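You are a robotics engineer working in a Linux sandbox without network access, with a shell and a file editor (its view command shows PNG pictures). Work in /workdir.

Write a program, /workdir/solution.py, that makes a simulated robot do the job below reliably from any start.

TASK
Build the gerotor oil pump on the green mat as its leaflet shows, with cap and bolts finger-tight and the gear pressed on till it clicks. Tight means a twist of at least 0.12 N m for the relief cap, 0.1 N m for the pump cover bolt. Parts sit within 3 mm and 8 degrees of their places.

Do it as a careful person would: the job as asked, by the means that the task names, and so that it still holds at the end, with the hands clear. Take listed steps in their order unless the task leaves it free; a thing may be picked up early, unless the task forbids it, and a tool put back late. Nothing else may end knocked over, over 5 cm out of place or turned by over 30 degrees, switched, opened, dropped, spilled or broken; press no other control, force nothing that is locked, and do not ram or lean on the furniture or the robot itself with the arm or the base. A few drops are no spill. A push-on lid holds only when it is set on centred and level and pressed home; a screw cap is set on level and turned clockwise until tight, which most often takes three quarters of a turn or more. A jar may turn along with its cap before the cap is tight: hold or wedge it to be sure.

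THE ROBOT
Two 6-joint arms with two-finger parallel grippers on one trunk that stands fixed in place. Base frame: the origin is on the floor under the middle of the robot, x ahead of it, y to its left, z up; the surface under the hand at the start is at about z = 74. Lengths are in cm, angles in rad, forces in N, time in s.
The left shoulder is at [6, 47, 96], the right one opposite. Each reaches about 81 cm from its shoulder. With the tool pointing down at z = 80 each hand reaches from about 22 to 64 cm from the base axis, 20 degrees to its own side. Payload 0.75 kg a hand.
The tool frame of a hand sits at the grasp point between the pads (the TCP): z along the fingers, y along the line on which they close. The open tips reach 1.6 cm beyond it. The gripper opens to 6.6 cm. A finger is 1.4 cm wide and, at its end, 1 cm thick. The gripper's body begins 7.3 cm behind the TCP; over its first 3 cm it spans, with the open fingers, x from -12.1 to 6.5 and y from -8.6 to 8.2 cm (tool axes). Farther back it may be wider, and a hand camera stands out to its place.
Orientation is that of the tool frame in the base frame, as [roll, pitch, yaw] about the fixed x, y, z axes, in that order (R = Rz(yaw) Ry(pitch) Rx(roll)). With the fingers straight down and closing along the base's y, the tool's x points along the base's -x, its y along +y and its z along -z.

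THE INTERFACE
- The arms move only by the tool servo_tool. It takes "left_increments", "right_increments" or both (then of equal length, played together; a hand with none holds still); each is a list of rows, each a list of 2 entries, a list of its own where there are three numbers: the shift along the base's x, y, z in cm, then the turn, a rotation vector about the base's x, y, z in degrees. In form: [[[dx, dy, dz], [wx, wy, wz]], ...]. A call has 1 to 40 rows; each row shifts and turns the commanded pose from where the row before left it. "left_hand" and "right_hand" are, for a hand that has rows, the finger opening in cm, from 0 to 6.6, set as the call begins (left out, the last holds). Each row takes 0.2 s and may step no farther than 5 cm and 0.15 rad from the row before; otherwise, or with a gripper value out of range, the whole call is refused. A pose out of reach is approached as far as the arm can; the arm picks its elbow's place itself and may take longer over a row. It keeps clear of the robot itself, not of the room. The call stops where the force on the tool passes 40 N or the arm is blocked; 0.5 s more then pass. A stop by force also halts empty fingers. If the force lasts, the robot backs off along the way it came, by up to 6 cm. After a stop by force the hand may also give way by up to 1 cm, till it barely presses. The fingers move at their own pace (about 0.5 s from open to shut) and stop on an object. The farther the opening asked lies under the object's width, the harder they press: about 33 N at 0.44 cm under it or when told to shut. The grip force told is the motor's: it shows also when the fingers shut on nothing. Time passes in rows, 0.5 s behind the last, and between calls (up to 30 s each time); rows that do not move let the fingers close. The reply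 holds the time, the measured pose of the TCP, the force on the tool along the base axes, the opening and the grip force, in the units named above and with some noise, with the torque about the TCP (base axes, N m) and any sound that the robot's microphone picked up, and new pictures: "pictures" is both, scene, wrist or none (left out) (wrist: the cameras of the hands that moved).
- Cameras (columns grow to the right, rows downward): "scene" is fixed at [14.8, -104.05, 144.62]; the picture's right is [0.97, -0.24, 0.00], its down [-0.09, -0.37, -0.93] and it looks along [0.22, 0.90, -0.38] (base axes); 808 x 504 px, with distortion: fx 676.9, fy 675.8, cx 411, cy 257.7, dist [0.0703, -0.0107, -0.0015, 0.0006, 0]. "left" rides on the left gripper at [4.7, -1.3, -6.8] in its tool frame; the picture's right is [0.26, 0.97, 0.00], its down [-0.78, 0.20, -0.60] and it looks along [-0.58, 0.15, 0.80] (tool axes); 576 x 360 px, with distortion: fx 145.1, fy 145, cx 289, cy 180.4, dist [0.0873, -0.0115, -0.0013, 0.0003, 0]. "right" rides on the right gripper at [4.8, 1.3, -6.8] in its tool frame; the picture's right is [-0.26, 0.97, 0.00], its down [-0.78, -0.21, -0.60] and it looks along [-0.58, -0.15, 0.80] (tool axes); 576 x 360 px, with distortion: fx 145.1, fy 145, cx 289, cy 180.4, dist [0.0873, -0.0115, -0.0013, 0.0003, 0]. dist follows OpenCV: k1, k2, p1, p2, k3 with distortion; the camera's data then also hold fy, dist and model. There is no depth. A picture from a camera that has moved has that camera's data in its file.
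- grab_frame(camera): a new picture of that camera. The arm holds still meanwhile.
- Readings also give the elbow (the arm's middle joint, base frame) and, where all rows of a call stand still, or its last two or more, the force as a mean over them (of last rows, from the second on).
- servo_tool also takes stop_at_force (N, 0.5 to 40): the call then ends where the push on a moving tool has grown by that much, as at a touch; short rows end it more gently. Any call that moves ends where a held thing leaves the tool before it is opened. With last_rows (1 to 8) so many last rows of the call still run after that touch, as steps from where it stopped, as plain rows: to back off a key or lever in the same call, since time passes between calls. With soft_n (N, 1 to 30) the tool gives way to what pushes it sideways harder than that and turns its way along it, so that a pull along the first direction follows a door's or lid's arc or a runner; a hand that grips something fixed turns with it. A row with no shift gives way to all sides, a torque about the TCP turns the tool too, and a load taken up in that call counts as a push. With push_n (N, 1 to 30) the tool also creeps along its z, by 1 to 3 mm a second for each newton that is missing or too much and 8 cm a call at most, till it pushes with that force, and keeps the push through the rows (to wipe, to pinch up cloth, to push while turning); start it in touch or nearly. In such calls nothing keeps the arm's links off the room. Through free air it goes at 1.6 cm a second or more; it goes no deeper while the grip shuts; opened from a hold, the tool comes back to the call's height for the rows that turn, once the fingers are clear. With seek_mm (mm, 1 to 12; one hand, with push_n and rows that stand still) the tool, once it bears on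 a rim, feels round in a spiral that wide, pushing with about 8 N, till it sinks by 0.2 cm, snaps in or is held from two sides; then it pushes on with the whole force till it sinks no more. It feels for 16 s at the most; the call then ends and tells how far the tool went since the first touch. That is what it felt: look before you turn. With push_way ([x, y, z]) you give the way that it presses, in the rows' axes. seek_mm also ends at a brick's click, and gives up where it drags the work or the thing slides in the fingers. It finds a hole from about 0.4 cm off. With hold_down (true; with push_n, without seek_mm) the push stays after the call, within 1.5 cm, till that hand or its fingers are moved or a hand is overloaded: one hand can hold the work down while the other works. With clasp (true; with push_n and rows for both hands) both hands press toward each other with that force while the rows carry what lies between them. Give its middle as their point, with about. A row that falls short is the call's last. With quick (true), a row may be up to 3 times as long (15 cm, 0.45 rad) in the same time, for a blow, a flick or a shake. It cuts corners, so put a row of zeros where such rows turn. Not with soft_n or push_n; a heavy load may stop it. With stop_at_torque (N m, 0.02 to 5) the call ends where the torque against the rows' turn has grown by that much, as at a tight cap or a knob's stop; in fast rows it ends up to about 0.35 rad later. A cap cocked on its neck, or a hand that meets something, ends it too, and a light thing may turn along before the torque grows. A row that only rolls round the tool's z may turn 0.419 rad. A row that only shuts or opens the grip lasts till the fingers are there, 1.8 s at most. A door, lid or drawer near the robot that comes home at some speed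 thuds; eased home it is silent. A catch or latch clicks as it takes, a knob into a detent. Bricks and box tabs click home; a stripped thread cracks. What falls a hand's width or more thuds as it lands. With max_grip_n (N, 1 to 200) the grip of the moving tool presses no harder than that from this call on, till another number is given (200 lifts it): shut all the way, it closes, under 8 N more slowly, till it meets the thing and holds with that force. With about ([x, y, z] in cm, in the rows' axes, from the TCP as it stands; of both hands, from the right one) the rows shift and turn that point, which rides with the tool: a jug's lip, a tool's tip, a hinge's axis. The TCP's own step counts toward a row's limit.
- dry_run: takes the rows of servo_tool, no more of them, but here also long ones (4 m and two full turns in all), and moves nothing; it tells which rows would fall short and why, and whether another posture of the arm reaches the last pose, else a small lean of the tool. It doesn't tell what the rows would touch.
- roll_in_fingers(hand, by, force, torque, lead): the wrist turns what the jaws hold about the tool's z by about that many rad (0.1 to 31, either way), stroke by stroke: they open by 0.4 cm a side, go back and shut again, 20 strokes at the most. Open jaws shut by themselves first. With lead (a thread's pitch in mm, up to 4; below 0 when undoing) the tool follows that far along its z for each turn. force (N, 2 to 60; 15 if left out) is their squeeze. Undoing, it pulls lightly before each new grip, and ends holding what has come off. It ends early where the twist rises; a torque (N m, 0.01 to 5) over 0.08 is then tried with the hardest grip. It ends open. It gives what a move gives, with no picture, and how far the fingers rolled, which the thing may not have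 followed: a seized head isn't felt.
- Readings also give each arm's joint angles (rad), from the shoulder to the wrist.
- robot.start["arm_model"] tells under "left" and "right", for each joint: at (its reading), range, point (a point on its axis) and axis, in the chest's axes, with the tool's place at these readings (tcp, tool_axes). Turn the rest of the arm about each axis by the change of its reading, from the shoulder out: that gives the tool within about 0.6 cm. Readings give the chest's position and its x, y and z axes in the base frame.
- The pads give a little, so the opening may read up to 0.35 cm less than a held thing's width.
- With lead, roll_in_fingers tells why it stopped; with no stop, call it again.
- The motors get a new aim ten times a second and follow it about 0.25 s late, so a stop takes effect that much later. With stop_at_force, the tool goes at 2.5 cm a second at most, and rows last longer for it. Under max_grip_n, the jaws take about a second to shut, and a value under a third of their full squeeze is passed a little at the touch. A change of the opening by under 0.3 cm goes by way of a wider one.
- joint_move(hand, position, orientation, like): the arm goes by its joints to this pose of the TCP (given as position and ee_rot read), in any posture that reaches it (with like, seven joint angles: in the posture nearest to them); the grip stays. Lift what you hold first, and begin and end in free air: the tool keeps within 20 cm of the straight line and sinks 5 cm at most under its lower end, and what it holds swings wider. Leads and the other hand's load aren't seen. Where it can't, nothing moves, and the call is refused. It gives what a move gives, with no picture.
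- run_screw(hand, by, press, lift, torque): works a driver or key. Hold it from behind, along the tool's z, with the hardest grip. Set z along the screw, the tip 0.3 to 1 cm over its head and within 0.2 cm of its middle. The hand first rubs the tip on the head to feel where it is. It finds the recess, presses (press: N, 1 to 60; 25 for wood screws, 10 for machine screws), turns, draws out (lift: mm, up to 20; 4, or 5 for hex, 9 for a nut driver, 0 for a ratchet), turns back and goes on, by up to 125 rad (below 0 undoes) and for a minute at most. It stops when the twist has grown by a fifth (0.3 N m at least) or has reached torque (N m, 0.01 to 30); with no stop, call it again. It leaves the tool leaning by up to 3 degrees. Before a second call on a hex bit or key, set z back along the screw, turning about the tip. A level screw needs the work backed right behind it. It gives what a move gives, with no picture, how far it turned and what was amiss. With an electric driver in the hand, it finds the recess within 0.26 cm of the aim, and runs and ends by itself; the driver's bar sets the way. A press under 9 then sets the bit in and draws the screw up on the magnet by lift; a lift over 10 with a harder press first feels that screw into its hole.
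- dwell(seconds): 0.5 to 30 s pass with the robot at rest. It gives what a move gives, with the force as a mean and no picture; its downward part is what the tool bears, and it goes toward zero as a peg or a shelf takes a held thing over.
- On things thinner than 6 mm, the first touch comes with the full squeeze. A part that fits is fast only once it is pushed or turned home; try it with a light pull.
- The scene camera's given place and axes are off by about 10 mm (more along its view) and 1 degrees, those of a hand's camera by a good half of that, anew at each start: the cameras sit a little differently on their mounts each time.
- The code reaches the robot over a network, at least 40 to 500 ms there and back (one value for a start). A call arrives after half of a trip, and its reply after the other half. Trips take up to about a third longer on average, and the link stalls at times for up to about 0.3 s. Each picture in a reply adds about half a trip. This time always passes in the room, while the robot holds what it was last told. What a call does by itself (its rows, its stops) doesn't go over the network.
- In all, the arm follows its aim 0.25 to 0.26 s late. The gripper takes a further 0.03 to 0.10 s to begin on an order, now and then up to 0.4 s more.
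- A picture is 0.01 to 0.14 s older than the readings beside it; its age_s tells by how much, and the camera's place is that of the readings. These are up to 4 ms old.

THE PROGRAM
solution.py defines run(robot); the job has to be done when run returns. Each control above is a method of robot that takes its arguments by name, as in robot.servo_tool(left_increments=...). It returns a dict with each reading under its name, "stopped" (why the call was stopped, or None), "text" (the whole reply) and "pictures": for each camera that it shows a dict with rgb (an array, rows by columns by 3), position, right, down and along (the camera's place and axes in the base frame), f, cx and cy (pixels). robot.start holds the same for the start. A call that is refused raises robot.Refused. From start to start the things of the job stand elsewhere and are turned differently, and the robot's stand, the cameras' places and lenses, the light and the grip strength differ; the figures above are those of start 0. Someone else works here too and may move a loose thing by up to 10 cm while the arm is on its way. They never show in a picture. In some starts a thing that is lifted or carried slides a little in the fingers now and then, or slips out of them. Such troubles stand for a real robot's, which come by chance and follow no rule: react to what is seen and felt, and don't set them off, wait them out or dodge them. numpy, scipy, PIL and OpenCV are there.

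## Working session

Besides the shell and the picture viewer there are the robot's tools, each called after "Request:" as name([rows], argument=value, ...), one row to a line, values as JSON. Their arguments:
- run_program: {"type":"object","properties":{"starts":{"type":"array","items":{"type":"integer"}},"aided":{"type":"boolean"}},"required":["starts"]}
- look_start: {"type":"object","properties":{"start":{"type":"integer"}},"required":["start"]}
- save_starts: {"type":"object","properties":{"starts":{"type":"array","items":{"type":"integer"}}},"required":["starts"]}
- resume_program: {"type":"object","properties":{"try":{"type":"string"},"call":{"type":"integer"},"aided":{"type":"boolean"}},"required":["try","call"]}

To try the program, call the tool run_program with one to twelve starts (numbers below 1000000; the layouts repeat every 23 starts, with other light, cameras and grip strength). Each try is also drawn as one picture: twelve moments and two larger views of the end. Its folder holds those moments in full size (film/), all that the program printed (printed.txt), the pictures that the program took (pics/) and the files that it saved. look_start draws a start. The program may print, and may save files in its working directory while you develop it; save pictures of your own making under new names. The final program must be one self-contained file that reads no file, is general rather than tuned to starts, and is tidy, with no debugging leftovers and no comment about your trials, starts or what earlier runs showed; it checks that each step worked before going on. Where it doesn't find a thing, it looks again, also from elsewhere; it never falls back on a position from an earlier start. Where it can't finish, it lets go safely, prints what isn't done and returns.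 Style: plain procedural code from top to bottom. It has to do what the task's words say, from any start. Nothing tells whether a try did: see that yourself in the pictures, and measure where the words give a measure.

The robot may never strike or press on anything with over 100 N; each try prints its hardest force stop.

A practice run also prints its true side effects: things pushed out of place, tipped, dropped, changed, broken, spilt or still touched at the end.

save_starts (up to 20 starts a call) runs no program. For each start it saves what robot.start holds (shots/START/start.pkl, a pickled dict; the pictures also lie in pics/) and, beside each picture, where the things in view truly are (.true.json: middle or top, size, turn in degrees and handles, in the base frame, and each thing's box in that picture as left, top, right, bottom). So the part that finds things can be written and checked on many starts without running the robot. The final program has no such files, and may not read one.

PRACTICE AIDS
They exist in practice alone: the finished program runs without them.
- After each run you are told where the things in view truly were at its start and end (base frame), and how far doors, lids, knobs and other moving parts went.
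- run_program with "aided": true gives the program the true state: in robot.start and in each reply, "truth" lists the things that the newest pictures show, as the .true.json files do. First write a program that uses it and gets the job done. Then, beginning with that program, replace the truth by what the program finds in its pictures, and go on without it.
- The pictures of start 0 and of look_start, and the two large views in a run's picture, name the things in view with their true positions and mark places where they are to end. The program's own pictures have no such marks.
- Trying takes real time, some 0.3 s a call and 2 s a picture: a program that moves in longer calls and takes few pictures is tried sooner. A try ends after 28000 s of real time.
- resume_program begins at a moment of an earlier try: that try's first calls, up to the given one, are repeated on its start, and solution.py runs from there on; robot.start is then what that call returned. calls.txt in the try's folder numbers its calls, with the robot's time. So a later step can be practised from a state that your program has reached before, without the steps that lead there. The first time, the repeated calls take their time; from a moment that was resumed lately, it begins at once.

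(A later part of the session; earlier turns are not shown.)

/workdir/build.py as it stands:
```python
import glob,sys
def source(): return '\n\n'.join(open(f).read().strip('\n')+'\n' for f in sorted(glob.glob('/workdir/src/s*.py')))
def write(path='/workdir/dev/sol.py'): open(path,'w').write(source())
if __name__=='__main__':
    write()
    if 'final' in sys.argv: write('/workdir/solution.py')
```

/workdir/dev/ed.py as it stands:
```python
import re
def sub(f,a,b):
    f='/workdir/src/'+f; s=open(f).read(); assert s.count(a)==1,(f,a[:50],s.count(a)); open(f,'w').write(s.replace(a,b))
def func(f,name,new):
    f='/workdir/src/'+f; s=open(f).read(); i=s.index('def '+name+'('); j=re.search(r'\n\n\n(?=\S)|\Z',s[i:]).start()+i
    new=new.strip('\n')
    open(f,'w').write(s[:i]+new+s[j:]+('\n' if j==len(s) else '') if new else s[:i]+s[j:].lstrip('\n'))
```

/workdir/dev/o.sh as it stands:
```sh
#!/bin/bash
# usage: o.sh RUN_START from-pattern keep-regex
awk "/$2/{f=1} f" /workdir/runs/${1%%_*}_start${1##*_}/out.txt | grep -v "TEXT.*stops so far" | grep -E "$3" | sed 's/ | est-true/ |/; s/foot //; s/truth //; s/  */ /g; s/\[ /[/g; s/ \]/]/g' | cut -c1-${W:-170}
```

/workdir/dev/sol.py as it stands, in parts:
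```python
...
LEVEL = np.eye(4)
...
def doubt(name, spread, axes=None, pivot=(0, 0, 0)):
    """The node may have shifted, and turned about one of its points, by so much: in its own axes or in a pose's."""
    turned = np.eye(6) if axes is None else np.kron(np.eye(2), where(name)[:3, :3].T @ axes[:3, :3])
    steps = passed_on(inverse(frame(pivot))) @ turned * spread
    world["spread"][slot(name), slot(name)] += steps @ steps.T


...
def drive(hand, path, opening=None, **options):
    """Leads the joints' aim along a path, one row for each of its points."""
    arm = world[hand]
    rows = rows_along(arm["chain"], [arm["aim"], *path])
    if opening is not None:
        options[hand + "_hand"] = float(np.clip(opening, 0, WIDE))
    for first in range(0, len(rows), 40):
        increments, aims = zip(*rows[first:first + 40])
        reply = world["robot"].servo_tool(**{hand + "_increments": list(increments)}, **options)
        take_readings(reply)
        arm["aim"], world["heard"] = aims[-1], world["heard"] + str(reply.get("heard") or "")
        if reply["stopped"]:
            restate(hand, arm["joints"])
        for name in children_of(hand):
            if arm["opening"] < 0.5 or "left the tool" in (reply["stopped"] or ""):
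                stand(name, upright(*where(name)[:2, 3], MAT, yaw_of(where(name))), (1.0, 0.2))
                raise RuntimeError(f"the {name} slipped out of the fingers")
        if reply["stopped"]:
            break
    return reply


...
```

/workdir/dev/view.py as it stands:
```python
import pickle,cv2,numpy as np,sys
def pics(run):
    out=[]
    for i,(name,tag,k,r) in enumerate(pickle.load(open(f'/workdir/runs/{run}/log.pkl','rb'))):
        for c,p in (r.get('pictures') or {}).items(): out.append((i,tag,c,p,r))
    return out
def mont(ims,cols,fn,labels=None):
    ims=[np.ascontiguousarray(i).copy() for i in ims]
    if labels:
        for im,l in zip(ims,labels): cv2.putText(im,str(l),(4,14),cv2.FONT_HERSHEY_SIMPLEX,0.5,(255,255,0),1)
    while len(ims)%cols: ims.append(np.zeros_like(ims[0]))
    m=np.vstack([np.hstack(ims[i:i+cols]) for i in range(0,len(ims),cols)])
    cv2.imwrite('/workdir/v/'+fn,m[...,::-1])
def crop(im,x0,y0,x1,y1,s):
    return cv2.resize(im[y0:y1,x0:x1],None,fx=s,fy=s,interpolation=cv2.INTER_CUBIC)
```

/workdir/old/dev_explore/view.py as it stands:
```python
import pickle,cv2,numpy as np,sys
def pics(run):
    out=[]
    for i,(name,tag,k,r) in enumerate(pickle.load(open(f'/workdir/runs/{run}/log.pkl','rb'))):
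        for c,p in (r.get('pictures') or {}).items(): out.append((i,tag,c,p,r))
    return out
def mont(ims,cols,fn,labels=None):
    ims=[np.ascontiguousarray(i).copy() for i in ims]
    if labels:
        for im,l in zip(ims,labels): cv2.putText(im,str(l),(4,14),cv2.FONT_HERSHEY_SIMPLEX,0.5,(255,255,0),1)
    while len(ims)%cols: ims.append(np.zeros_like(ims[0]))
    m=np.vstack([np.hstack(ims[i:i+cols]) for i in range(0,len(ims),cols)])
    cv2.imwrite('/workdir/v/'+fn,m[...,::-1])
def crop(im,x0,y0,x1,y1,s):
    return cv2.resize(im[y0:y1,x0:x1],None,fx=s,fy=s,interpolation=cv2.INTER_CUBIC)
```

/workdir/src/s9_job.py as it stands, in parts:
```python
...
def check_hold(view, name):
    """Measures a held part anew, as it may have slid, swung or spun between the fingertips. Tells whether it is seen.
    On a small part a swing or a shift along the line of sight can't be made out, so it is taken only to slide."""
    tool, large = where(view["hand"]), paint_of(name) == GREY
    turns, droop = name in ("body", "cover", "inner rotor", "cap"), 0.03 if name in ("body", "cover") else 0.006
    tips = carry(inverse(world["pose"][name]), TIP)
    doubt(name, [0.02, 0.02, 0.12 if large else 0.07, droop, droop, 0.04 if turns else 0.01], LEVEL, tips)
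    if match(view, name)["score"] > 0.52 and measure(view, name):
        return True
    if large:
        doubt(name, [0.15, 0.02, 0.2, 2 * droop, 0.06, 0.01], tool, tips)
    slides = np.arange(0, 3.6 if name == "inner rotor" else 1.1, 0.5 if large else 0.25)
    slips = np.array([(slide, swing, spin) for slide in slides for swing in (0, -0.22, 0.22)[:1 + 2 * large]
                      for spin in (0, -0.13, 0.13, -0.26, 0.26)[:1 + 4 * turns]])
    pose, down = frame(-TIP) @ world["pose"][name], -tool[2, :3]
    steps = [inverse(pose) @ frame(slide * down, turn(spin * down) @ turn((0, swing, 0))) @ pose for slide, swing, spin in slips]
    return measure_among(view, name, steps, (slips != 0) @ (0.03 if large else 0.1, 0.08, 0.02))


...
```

```bash
cd /workdir/dev; W=190 ./o.sh 025_576 "fit spring" "." | sed -E 's/ (rack|gear|cover|cap|bolt .|inner rotor|outer rotor):[0-9./]+//g' | head -62
```

```text
# fit spring @254
# pick right spring [-0.1 0.1 3.]t0 @254
 pic 52 call 258 right body:0.74/194/0 spring:0.70/25/0
 pic 53 call 260 right body:0.68/202/0 spring:0.79/25/0
 lowered -0.02 miss [0.01 0.04] p 0.2
 pic 54 call 265 right body:0.53/214/0 spring:0.73/28/0
 pic 55 call 267 right body:0.53/270/0 spring:0.62/12/0
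 pic 56 call 271 right 
 in hand spring [0.19 -0.01 2.99] axis [-0. -0. -1.] w 0.97
 spring [37.5, -14.5, 79.4] yaw -91.0 tilt 1 [78.2, 80.6] | [-0.06 0.07 0.05] yaw 0.3 lean 0.3 
 in hand spring [0.19 -0.01 2.99] axis [-0. -0. -1.] w 0.97
 spring [37.5, -14.5, 79.4] yaw -91.0 tilt 1 [78.2, 80.6] | [-0.06 0.07 0.05] yaw 0.3 lean 0.3 
# insert spring @271
 pic 57 call 275 right 
 in hand spring [0.18 -0.03 3.01] axis [0. 0. -1.] w 0.97
 spring [46.1, -22.9, 81.6] yaw 119.0 tilt 0 [80.4, 82.8] | [-0.02 -0. -0.01] yaw 0.3 lean 0.3 
 pic 58 call 282 right body:0.73/486/0 plunger:0.45/3/0 spring:0.44/24/0
 pic 59 call 284 right body:0.73/474/0 plunger:0.44/4/0 spring:0.52/24/0
 lowered 0.94 miss [-0.11 -0.09] p 5.0
 pic 60 call 288 right 
 in hand spring [0.13 -0.04 3.03] axis [0.01 0.01 -1.] w 0.98
 spring [45.8, -23.1, 79.9] yaw 119.0 tilt 0 [78.7, 81.1] | [-0.06 -0.09 -0.09] yaw 0.3 lean 0.5 
 pic 61 call 294 right body:0.74/493/0 plunger:0.61/4/0 spring:0.64/24/0
 pic 62 call 300 right body:0.72/487/0 plunger:0.29/5/0 spring:0.58/24/0
 lowered 0.87 miss [-0.09 -0.02] p 6.5
 pic 63 call 305 right 
 in hand spring [0.12 -0.04 3.08] axis [0.01 0.01 -1.] w 0.98
 spring [45.9, -23.1, 79.9] yaw 118.0 tilt 0 [78.6, 81.1] | [-0.04 -0.09 -0.14] yaw 1.0 lean 0.3 
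 pic 64 call 311 right body:0.71/471/0 plunger:0.46/7/0 spring:0.61/24/0
 pic 65 call 313 right body:0.73/475/0 plunger:0.40/5/0 spring:0.63/24/0
 lowered 0.88 miss [-0.16 -0.12] p 4.3
 pic 66 call 317 right 
 in hand spring [0.1 -0.04 3.11] axis [0.01 0.01 -1.] w 0.98
 spring [46.1, -22.9, 79.8] yaw 118.0 tilt 1 [78.6, 81.0] | [-0.04 -0.17 -0.15] yaw 1.0 lean 0.4 
 pic 67 call 318 right body:0.74/496/0 plunger:0.29/4/0 spring:0.62/23/0
 lowered 0.93 miss [-0.07 -0.15] p 5.3
 pic 68 call 323 right 
 in hand spring [0.08 -0.04 3.13] axis [0.01 0.01 -1.] w 0.98
 spring [46.1, -22.9, 80.1] yaw 118.0 tilt 0 [78.9, 81.3] | [-0.07 -0.17 -0.15] yaw 1.1 lean 0.5 
 pic 69 call 329 right body:0.74/488/0 plunger:0.26/3/0 spring:0.74/24/0
 pic 70 call 335 right body:0.73/487/0 plunger:0.83/10/0 spring:0.68/24/0
 pic 71 call 340 right body:0.74/487/0 plunger:0.42/5/0 spring:0.69/24/0
 lowered 0.80 miss [-0.22 -0.04] p 8.0
 pic 72 call 345 right 
 in hand spring [0.09 -0.04 3.14] axis [0. 0.02 -1.] w 0.97
 spring [45.9, -22.7, 79.7] yaw 118.0 tilt 1 [78.5, 80.9] | [-0.1 -0.17 -0.21] yaw 1.1 lean 0.2 
Trouble: the spring did not go in @345
 at insert < fit
# back_off @345
# set_down right spring @349
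# put right spring [39.1 -27.9 74.]t0 @349
 pic 73 call 353 right 
 in hand spring [0.08 -0.06 3.12] axis [0.01 0.02 -1.] w 0.97
 spring [38.9, -28.1, 77.2] yaw -122.0 tilt 0 [76.0, 78.4] | [0.05 0.04 -0.15] yaw 1.6 lean 0.4 
 lowered 0.12 miss [0.03 -0.01] p 2.4
 pic 74 call 370 right body:0.80/87/0 spring:0.57/42/1
 spring [39.4, -27.7, 75.2] yaw -123.0 tilt 0 [74.0, 76.4] | [-0.11 -0.08 -0.] yaw 2.7 lean 0.0 
# regain spring @370
 pic 75 call 374 right body:0.81/462/0 plunger:0.64/23/1
 regained spring None [39.29 -27.78 74.]
 spring [39.4, -27.7, 75.2] yaw -123.0 tilt 0 [74.0, 76.4] | [-0.11 -0.08 -0.] yaw 2.7 lean 0.0 
 body [50.2, -20.7, 76.0] yaw 120.0 tilt 0 [74.0, 78.1] | [-0.05 -0.05 0.06] yaw -0.8 lean 0.1 
```

```bash
cd /workdir/dev; export OMP_NUM_THREADS=1 OPENBLAS_NUM_THREADS=1; cat mv3.py | head -30; python3 mv3.py 025_576 right 282 318 | cut -c1-190; python3 show.py 025_start576 59,62,65,71 z
```

```text
import sys,pickle,glob,numpy as np, sol
np.set_printoptions(suppress=True,precision=2,linewidth=220)
r,k=sys.argv[1].split('_'); M=pickle.load(open(f'/workdir/runs/{r}_start{k}/moves.pkl','rb')); h=sys.argv[2]; a,b=map(int,sys.argv[3:5])
ch=pickle.load(open(f'/workdir/runs/{r}_start{k}/snap00.pkl','rb'))[0]['world'][h]['chain']
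I=lambda v:(1000*v).round().astype(int)
for m,n in zip(M,M[1:]):
    if a<=m[0]<=b:
        aim,j,sag,band,_,_,_=n[3][h]; f,w,g=m[3][h][4:]
        st=lambda q:np.linalg.norm(sol.carry(sol.forward(ch,q)[0],(0,0,-20))-ch['points'][1])
        print(m[0],round(m[1],1),'aim',I(aim),'aim-j',I(aim-j),'stretch %.2f %.2f'%(st(aim),st(j)),'F',f)
282 420.4 aim [ -549   566  1583    21   969 -2435] aim-j [ -2 -12   0   1   4  -1] stretch 46.58 46.57 F [1.0, -0.8, 0.8]
283 421.7 aim [ -544   566  1583    21   972 -2435] aim-j [  3 -13  -2  -1   8   1] stretch 46.58 46.54 F [5.5, 3.5, -0.1]
284 422.7 aim [ -544   566  1583    21   972 -2435] aim-j [  2 -12  -4   1   8  -1] stretch 46.58 46.50 F [3.8, 3.0, 0.0]
285 424.3 aim [ -544   578  1583    21   950 -2435] aim-j [  3  -4  -4  -1 -13   1] stretch 46.58 46.50 F [-7.9, -5.2, 3.0]
286 425.5 aim [ -544   589  1583    21   938 -2435] aim-j [  3   4  -2   0 -16   0] stretch 46.58 46.54 F [-7.7, -5.1, 10.4]
287 426.7 aim [ -540   532  1580    12   981 -2426] aim-j [  5 -39  -6  -3   4   3] stretch 46.64 46.52 F [6.1, 3.5, -5.4]
288 427.7 aim [ -540   532  1580    12   981 -2426] aim-j [  5 -38  -6  -3   3   3] stretch 46.64 46.52 F [5.0, 4.2, -5.1]
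289 428.9 aim [ -540   532  1609    12   954 -2426] aim-j [  5 -38   4  -3  -7   3] stretch 46.09 46.17 F [11.3, 7.9, -3.5]
290 429.9 aim [ -539   532  1591    12   948 -2426] aim-j [  0 -38  -9  -1  -7  -1] stretch 46.43 46.24 F [-2.5, -0.9, -5.4]
291 430.9 aim [ -544   532  1591    12   940 -2426] aim-j [ -3 -37  -8  -3  -7   0] stretch 46.43 46.28 F [2.3, 0.9, -4.5]
292 431.8 aim [ -547   532  1591    12   953 -2426] aim-j [ -5 -37  -7  -1   1  -3] stretch 46.43 46.28 F [-2.0, -3.0, -5.5]
293 432.8 aim [ -548   532  1591    12   944 -2426] aim-j [ -6 -35  -5   0  -9  -5] stretch 46.43 46.33 F [-3.5, -2.7, -3.2]
294 433.8 aim [ -548   532  1591    12   944 -2426] aim-j [ -5 -35  -3  -2  -9  -3] stretch 46.43 46.36 F [-2.8, -1.8, -3.7]
295 435.1 aim [ -549   532  1591    12   960 -2432] aim-j [ -6 -35  -3   0   8  -9] stretch 46.43 46.37 F [9.9, 4.9, -2.9]
296 436.1 aim [ -543   532  1610    12   945 -2432] aim-j [  0 -35   7   0  -8  -2] stretch 46.07 46.20 F [9.9, 6.1, -2.0]
297 437.1 aim [ -543   532  1610    12   937 -2432] aim-j [  1 -35  -2  -1   2  -2] stretch 46.07 46.02 F [11.5, 6.8, -2.2]
298 438.1 aim [ -542   532  1594    12   950 -2432] aim-j [  1 -35 -12   1   5  -3] stretch 46.38 46.14 F [-3.9, -1.6, -6.4]
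299 439.0 aim [ -542   532  1589    12   952 -2432] aim-j [  1 -34 -10   0   0  -3] stretch 46.46 46.28 F [-3.8, -2.3, -4.5]
300 440.0 aim [ -542   532  1589    12   952 -2432] aim-j [  1 -34  -8   0  -1  -3] stretch 46.46 46.31 F [-4.3, -2.1, -5.2]
301 441.5 aim [ -542   567  1589    12   941 -2432] aim-j [ 1 -6 -7  0 -5 -3] stretch 46.46 46.33 F [-8.7, -4.5, 2.1]
302 442.7 aim [ -542   578  1589    12   936 -2432] aim-j [ 0 -2 -7  1 -6 -4] stretch 46.46 46.33 F [-4.3, -2.8, 3.1]
303 443.9 aim [ -542   588  1589    12   929 -2432] aim-j [  1   9  -8  -1 -10  -2] stretch 46.46 46.31 F [-6.3, -3.2, 8.7]
304 445.1 aim [ -549   533  1575    20   971 -2439] aim-j [ -5 -37 -16   1   3  -5] stretch 46.74 46.43 F [-1.5, -2.2, -6.8]
305 446.0 aim [ -549   533  1575    20   971 -2439] aim-j [ -4 -37 -13   1  -1  -5] stretch 46.74 46.50 F [-2.1, -1.3, -6.2]
306 447.2 aim [ -549   533  1601    20   952 -2439] aim-j [ -3 -36   1   1  -1  -6] stretch 46.25 46.27 F [7.7, 3.4, -4.8]
307 448.4 aim [ -543   533  1601    20   948 -2439] aim-j [  0 -37   1  -1  -6  -3] stretch 46.25 46.26 F [8.2, 6.0, -3.8]
308 449.4 aim [ -549   533  1601    20   943 -2439] aim-j [ -7 -37   2   2 -12  -5] stretch 46.25 46.28 F [3.6, 0.9, -4.1]
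309 450.4 aim [ -550   533  1601    20   939 -2439] aim-j [ -5 -36   1   2  -9  -5] stretch 46.25 46.27 F [7.5, 3.7, -2.7]
310 451.4 aim [ -550   533  1601    23   950 -2439] aim-j [ -3 -35   0  -1  -4   0] stretch 46.25 46.25 F [4.2, 2.5, -4.2]
311 452.4 aim [ -550   533  1601    23   950 -2439] aim-j [ -3 -34   0  -1  -4   0] stretch 46.25 46.24 F [4.6, 2.5, -4.7]
312 453.7 aim [ -548   533  1601    23   940 -2439] aim-j [ -1 -34  -2   0  -4  -2] stretch 46.25 46.20 F [9.8, 6.8, -2.9]
313 454.7 aim [ -548   533  1601    23   940 -2439] aim-j [ -1 -34  -3   0  -4  -2] stretch 46.25 46.19 F [9.2, 6.7, -1.9]
314 456.2 aim [ -548   570  1601    23   929 -2439] aim-j [ 0 -2 -4 -1 -6  1] stretch 46.25 46.17 F [-1.5, -0.8, 4.5]
315 457.4 aim [ -547   580  1601    23   921 -2439] aim-j [ 0  5 -3 -1 -8  0] stretch 46.25 46.19 F [-1.1, -1.1, 9.5]
316 458.6 aim [ -545   532  1573    16   967 -2428] aim-j [  2 -40 -15  -7   7   8] stretch 46.78 46.49 F [-2.0, -1.7, -6.1]
317 459.6 aim [ -545   532  1573    16   967 -2428] aim-j [  2 -40 -13  -7   5   8] stretch 46.78 46.53 F [-0.5, -0.7, -6.5]
318 460.7 aim [ -545   532  1573    16   967 -2428] aim-j [  2 -37 -14  -7   5   8] stretch 46.78 46.52 F [2.8, 0.1, -5.7]
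```

View /workdir/v/a.png

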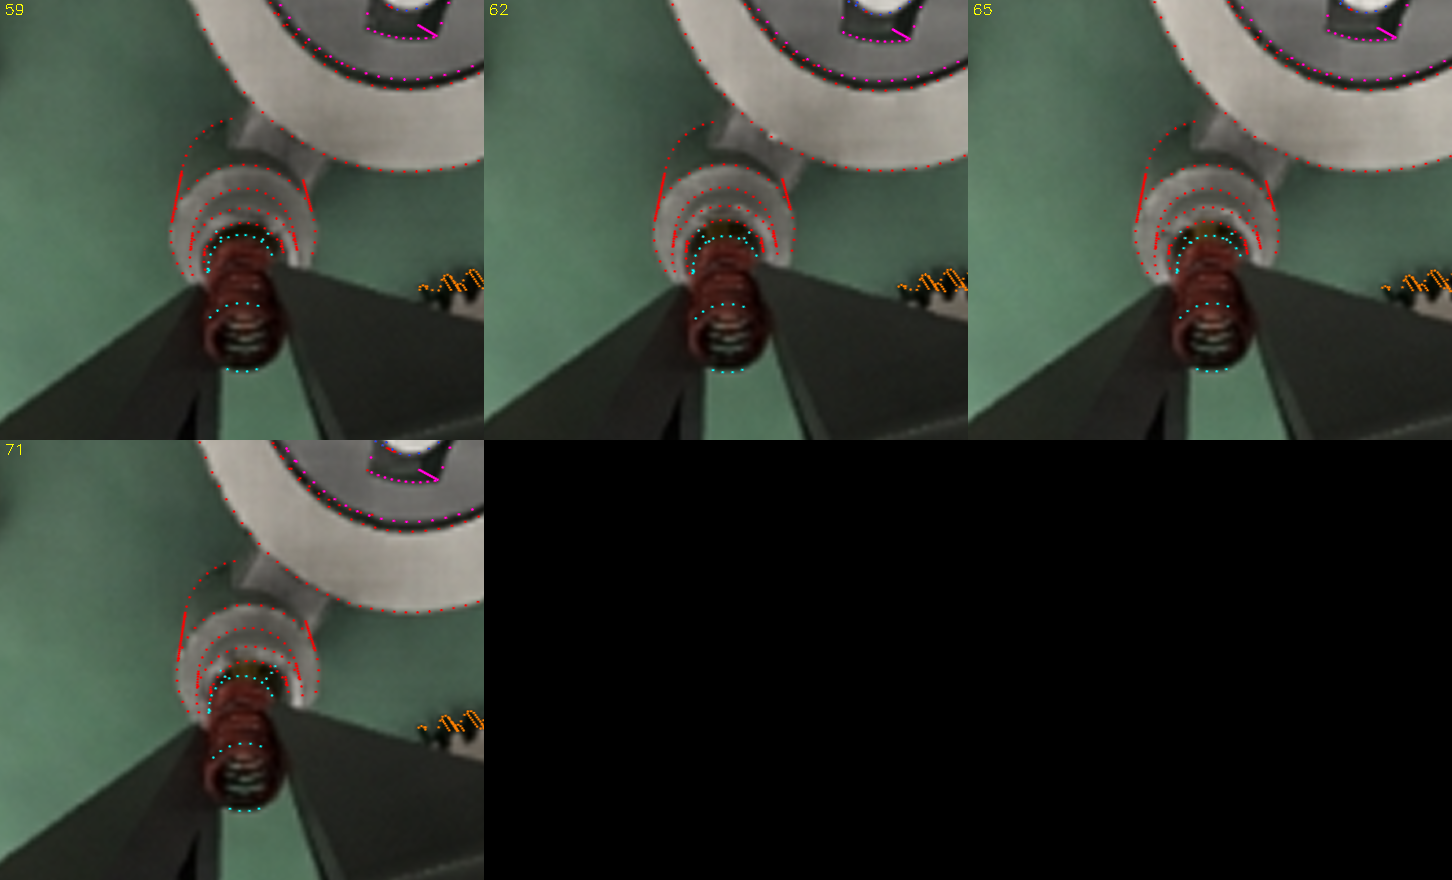

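```bash
cd /workdir/dev; python3 - <<'EOF'
from ed import *
sub('s9_job.py','''    doubt(name, [0.02, 0.02, 0.12 if large else 0.07, droop, droop, 0.04 if turns else 0.01], LEVEL, tips)''','''    shifts = (0.02, 0.02, 0.12) if large else (0.008, 0.008, 0.07)
    doubt(name, [*shifts, droop, droop, 0.04 if turns else 0.01], LEVEL, tips)''')
EOF
python3 ../build.py; cd ..; for d in runs/01[5-9]* runs/02*; do n=$(grep -c "slipped" $d/out.txt); if [ "$n" != 0 ]; then echo "$d: $(grep -A1 'slipped' $d/out.txt | grep -v '^--' | sed 's/Trouble: the //; s/ slipped out of the fingers//; s/  */ /g; s/lost at//' | tr '\n' ';' | cut -c1-230) => $(grep -E 'is built|Not done' $d/out.txt | cut -c1-40)"; fi; done; ls runs | grep -E "^0(1[5-9]|2)" | wc -l; cat src/s7_plan.py | sed -n 1,140p
```

```text
runs/020_start98: inner rotor @190; at drive < turn_joints < move < withdraw < pick < fetch < fit; => Not done: fitting the bolt 1, fitting th
runs/022_start107: body @184;  [45.7 15.28 80.72] body [47.96 17.85] t 416.8; => The pump is built. @1068
runs/024_start400: outer rotor @189;  [ 52.08 -12.39 76.17] body [ 54.06 -29.68] t 323.3; => The pump is built. @968
runs/025_start600: gear @977;  [43.54 5.78 84.85] body [45.01 16.04] t 1433.7; => The pump is built. @1055
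64
# ---------------------------------------------------------------- reach and room

REACH = 59.0
CORNERS = np.array([(x, side * y, z) for side in (-1, 1) for x, y, z in ((7, 2.8, -6.5), (-12.3, 3, -9.5), (0, 8.7, -7.2))])


def tilt_of(tools):
    return np.arccos(np.clip(-tools[..., 2, 2], -1, 1))


def awkwardness(hand, tools):
    """A cost for each of any number of tool poses; endless where the arm can't go or the gripper meets the mat."""
    stretch, joints = postures(hand, tools)
    twist, pitch, roll = np.abs(joints[..., 3]), joints[..., 4], np.abs(joints[..., 5])
    lowest = tools[..., 2, 3] + (tools[..., 2, :3] @ CORNERS.T).min(-1)
    possible = (stretch < REACH) & (stretch > 24) & (pitch > 0.25) & (pitch < 2) & (twist < 1.9) & (roll < 2.4)
    possible &= (lowest > MAT + 0.8) & (joints[..., 1] < 1.18)
    cost = 2 * tilt_of(tools) + 0.4 * twist + 0.2 * roll + 2 * np.maximum(0, 0.6 - pitch) + 0.1 * np.maximum(0, stretch - 56)
    cost += 10 * np.maximum(0, joints[..., 1] - 1.1)
    return np.where(possible, cost, np.inf)


def raised(hand, tool, height):
    """The tool so much higher, and drawn toward the shoulder if it would be out of reach there."""
    tool = frame(UP * height) @ tool
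    stretch, joints = postures(hand, tool)
    return frame(-1.1 * max(0.0, stretch - REACH - 0.4) * heading(-joints[0])) @ tool


def points_on(names):
    return np.vstack([np.zeros((0, 3))] + [carry(where(name), shape_of(name)["edges"][::3, :3]) for name in names])


def standing(skip=()):
    """The things that are known and not in a hand."""
    return [name for name in THINGS if known(name) and name not in skip and world["parent"][name] not in HANDS]


def obstacles(skip=()):
    return np.vstack([world["walls"], points_on(standing(skip))])


def room_round(tool, boxes, points):
    """The least distance from boxes in the tool's frame to the points."""
    local = carry(inverse(tool), points)
    local = local[(np.abs(local - (-2, 0, -7)) < (14, 12, 17)).all(1), None]
    outside = np.maximum(np.maximum(boxes[:, :, 0] - local, local - boxes[:, :, 1]), 0)
    return np.sqrt((outside ** 2).sum(2).min(initial=81))


def best_of(hand, tools, costs, boxes, points, onward=None):
    """The cost and the index of the best of these tool poses, with heed to the room round the gripper,
    also on its way through any onward shifts."""
    costs, best = costs + awkwardness(hand, tools), (np.inf, None)
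    for index in np.argsort(costs)[:150]:
        if costs[index] >= best[0]:
            break
        shifts = np.zeros((1, 3)) if onward is None else np.linspace(0, onward[index], 1 + int(np.ceil(length(onward[index]))))
        room = min(room_round(frame(shift) @ tools[index], boxes, points) for shift in shifts)
        cost = costs[index] + 0.5 / min(room + 1e-6, 2) - 0.25
        if room > 0.25 and cost < best[0]:
            best = cost, index
    return best


def travel(hand, goal, opening=None):
    """Goes up, across and down to a pose in free air, no higher than it takes to clear everything on the way."""
    arm, start, points = world[hand], where(hand), obstacles()
    boxes = gripper_boxes(max(arm["opening"], opening or 0))
    for name in children_of(hand):
        outline = carry(world["pose"][name], shape_of(name)["edges"][:, :3])
        boxes = np.vstack([boxes, np.c_[outline.min(0), outline.max(0)][None]])
    ways = []
    for level in max(start[2, 3], goal[2, 3]) + np.arange(0, 14, 1.5):
        ends = [raised(hand, pose, level - pose[2, 3]) for pose in (start, goal)]
        joints = [joints_for(hand, pose) for pose in ends]
        if joints[0] is None or joints[1] is None:
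            continue
        tools = np.array([forward(arm["chain"], step + arm["error"])[0] for step in np.linspace(*joints, 16)])
        lowest = tools[:, 2, 3] + (tools[:, None, 2, :3, None] * boxes).min(3).sum(2).min(1)
        room = min(lowest.min() - MAT, *(room_round(tool, boxes, points) for tool in tools))
        ways.append((room - 0.03 * level, level, ends))
        if room > 1.5:
            break
    if not ways:
        raise RuntimeError(f"the {hand} arm has no way to go")
    _, level, ends = max(ways, key=lambda way: way[0])
    restate(hand, arm["aim"])
    if level > start[2, 3] + 0.5:
        move(hand, ends[0], pace=1.5)
    if level > goal[2, 3] + 0.5:
        move(hand, ends[1], opening=opening)
    move(hand, goal, pace=2.5 if level <= goal[2, 3] + 0.5 else 1.5, opening=opening)


def side_of(hand):
    return 1 if hand == "left" else -1


def park(hand):
    travel(hand, tool_pose((24, 34 * side_of(hand), MAT + 30), -0.7 * side_of(hand)))


def call_on(hand):
    """Only one arm is over the mat at a time."""
    if world["working"] != hand:
        park(HANDS[hand == "left"])
        world["working"] = hand

# ---------------------------------------------------------------- grips and places

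TILTS = np.array([0, 0.13, 0.25, 0.36, 0.47, 0.58, 0.69, 0.8])
# For each kind: the fingertips' height on it, its width there, the degrees between facings, and the cost of fitting it aslant.
HOLDS = {"outer rotor": (0.8, 5.5, 15, 12), "inner rotor": (2.1, 1.2, 15, 4), "plunger": (0.85, 1.2, 12, 5),
         "spring": (1.35, 1.1, 15, 4), "gear": (1.05, 2.18, 15, 4), "cap": (0.95, 2.17, 15, 6), "bolt": (0.6, 1.3, 60, 4),
         "cover": (0.85, 2.76, 15, 4), "body": (1.6, 1.1, 0, 0)}
# Masses in kg, and the moment in kg cm, with that of the arm itself, that a shoulder lifts with some to spare.
MASSES, STRENGTH = {"body": 0.35, "outer rotor": 0.14, "inner rotor": 0.12, "gear": 0.12, "cover": 0.11}, 143.0


def lying(pose):
    return pose[2, 2] < 0.7


def grip_at(point, facing, tilt):
    return tool_pose(point + 0.35 * abs(np.sin(tilt)) * UP + 0.3 * np.sin(tilt) * heading(facing), facing, tilt)


def wall_grips():
    """The grips astride the body's wall in which the fingers keep clear of its ears, its ports and its tower."""
    hulls = [(ConvexHull(solid).equations, least) for opening, least in ((2.0, -0.1), (2.8, 0.0)) for solid in finger_solids(opening)]
    grips = [grip_at(heading(angle) * (3.43 + ECCENTRIC * np.cos(angle) / 2) + UP * HOLDS["body"][0], angle + side * np.pi / 2, tilt)
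             for angle in np.radians([-149, -90, -31, *range(34, 67, 8), *range(114, 147, 8)]) for side in (-1, 1) for tilt in TILTS]
    bulk = SHAPES["body"]["bulk"][SHAPES["body"]["bulk"][:, 2] > 1.5]
    return np.array([grip for grip in grips if all((carry(inverse(grip), bulk) @ planes[:, :3].T + planes[:, 3]).max(1).min() > least
                                                   for planes, least in hulls)])


WALL_GRIPS = wall_grips()
```

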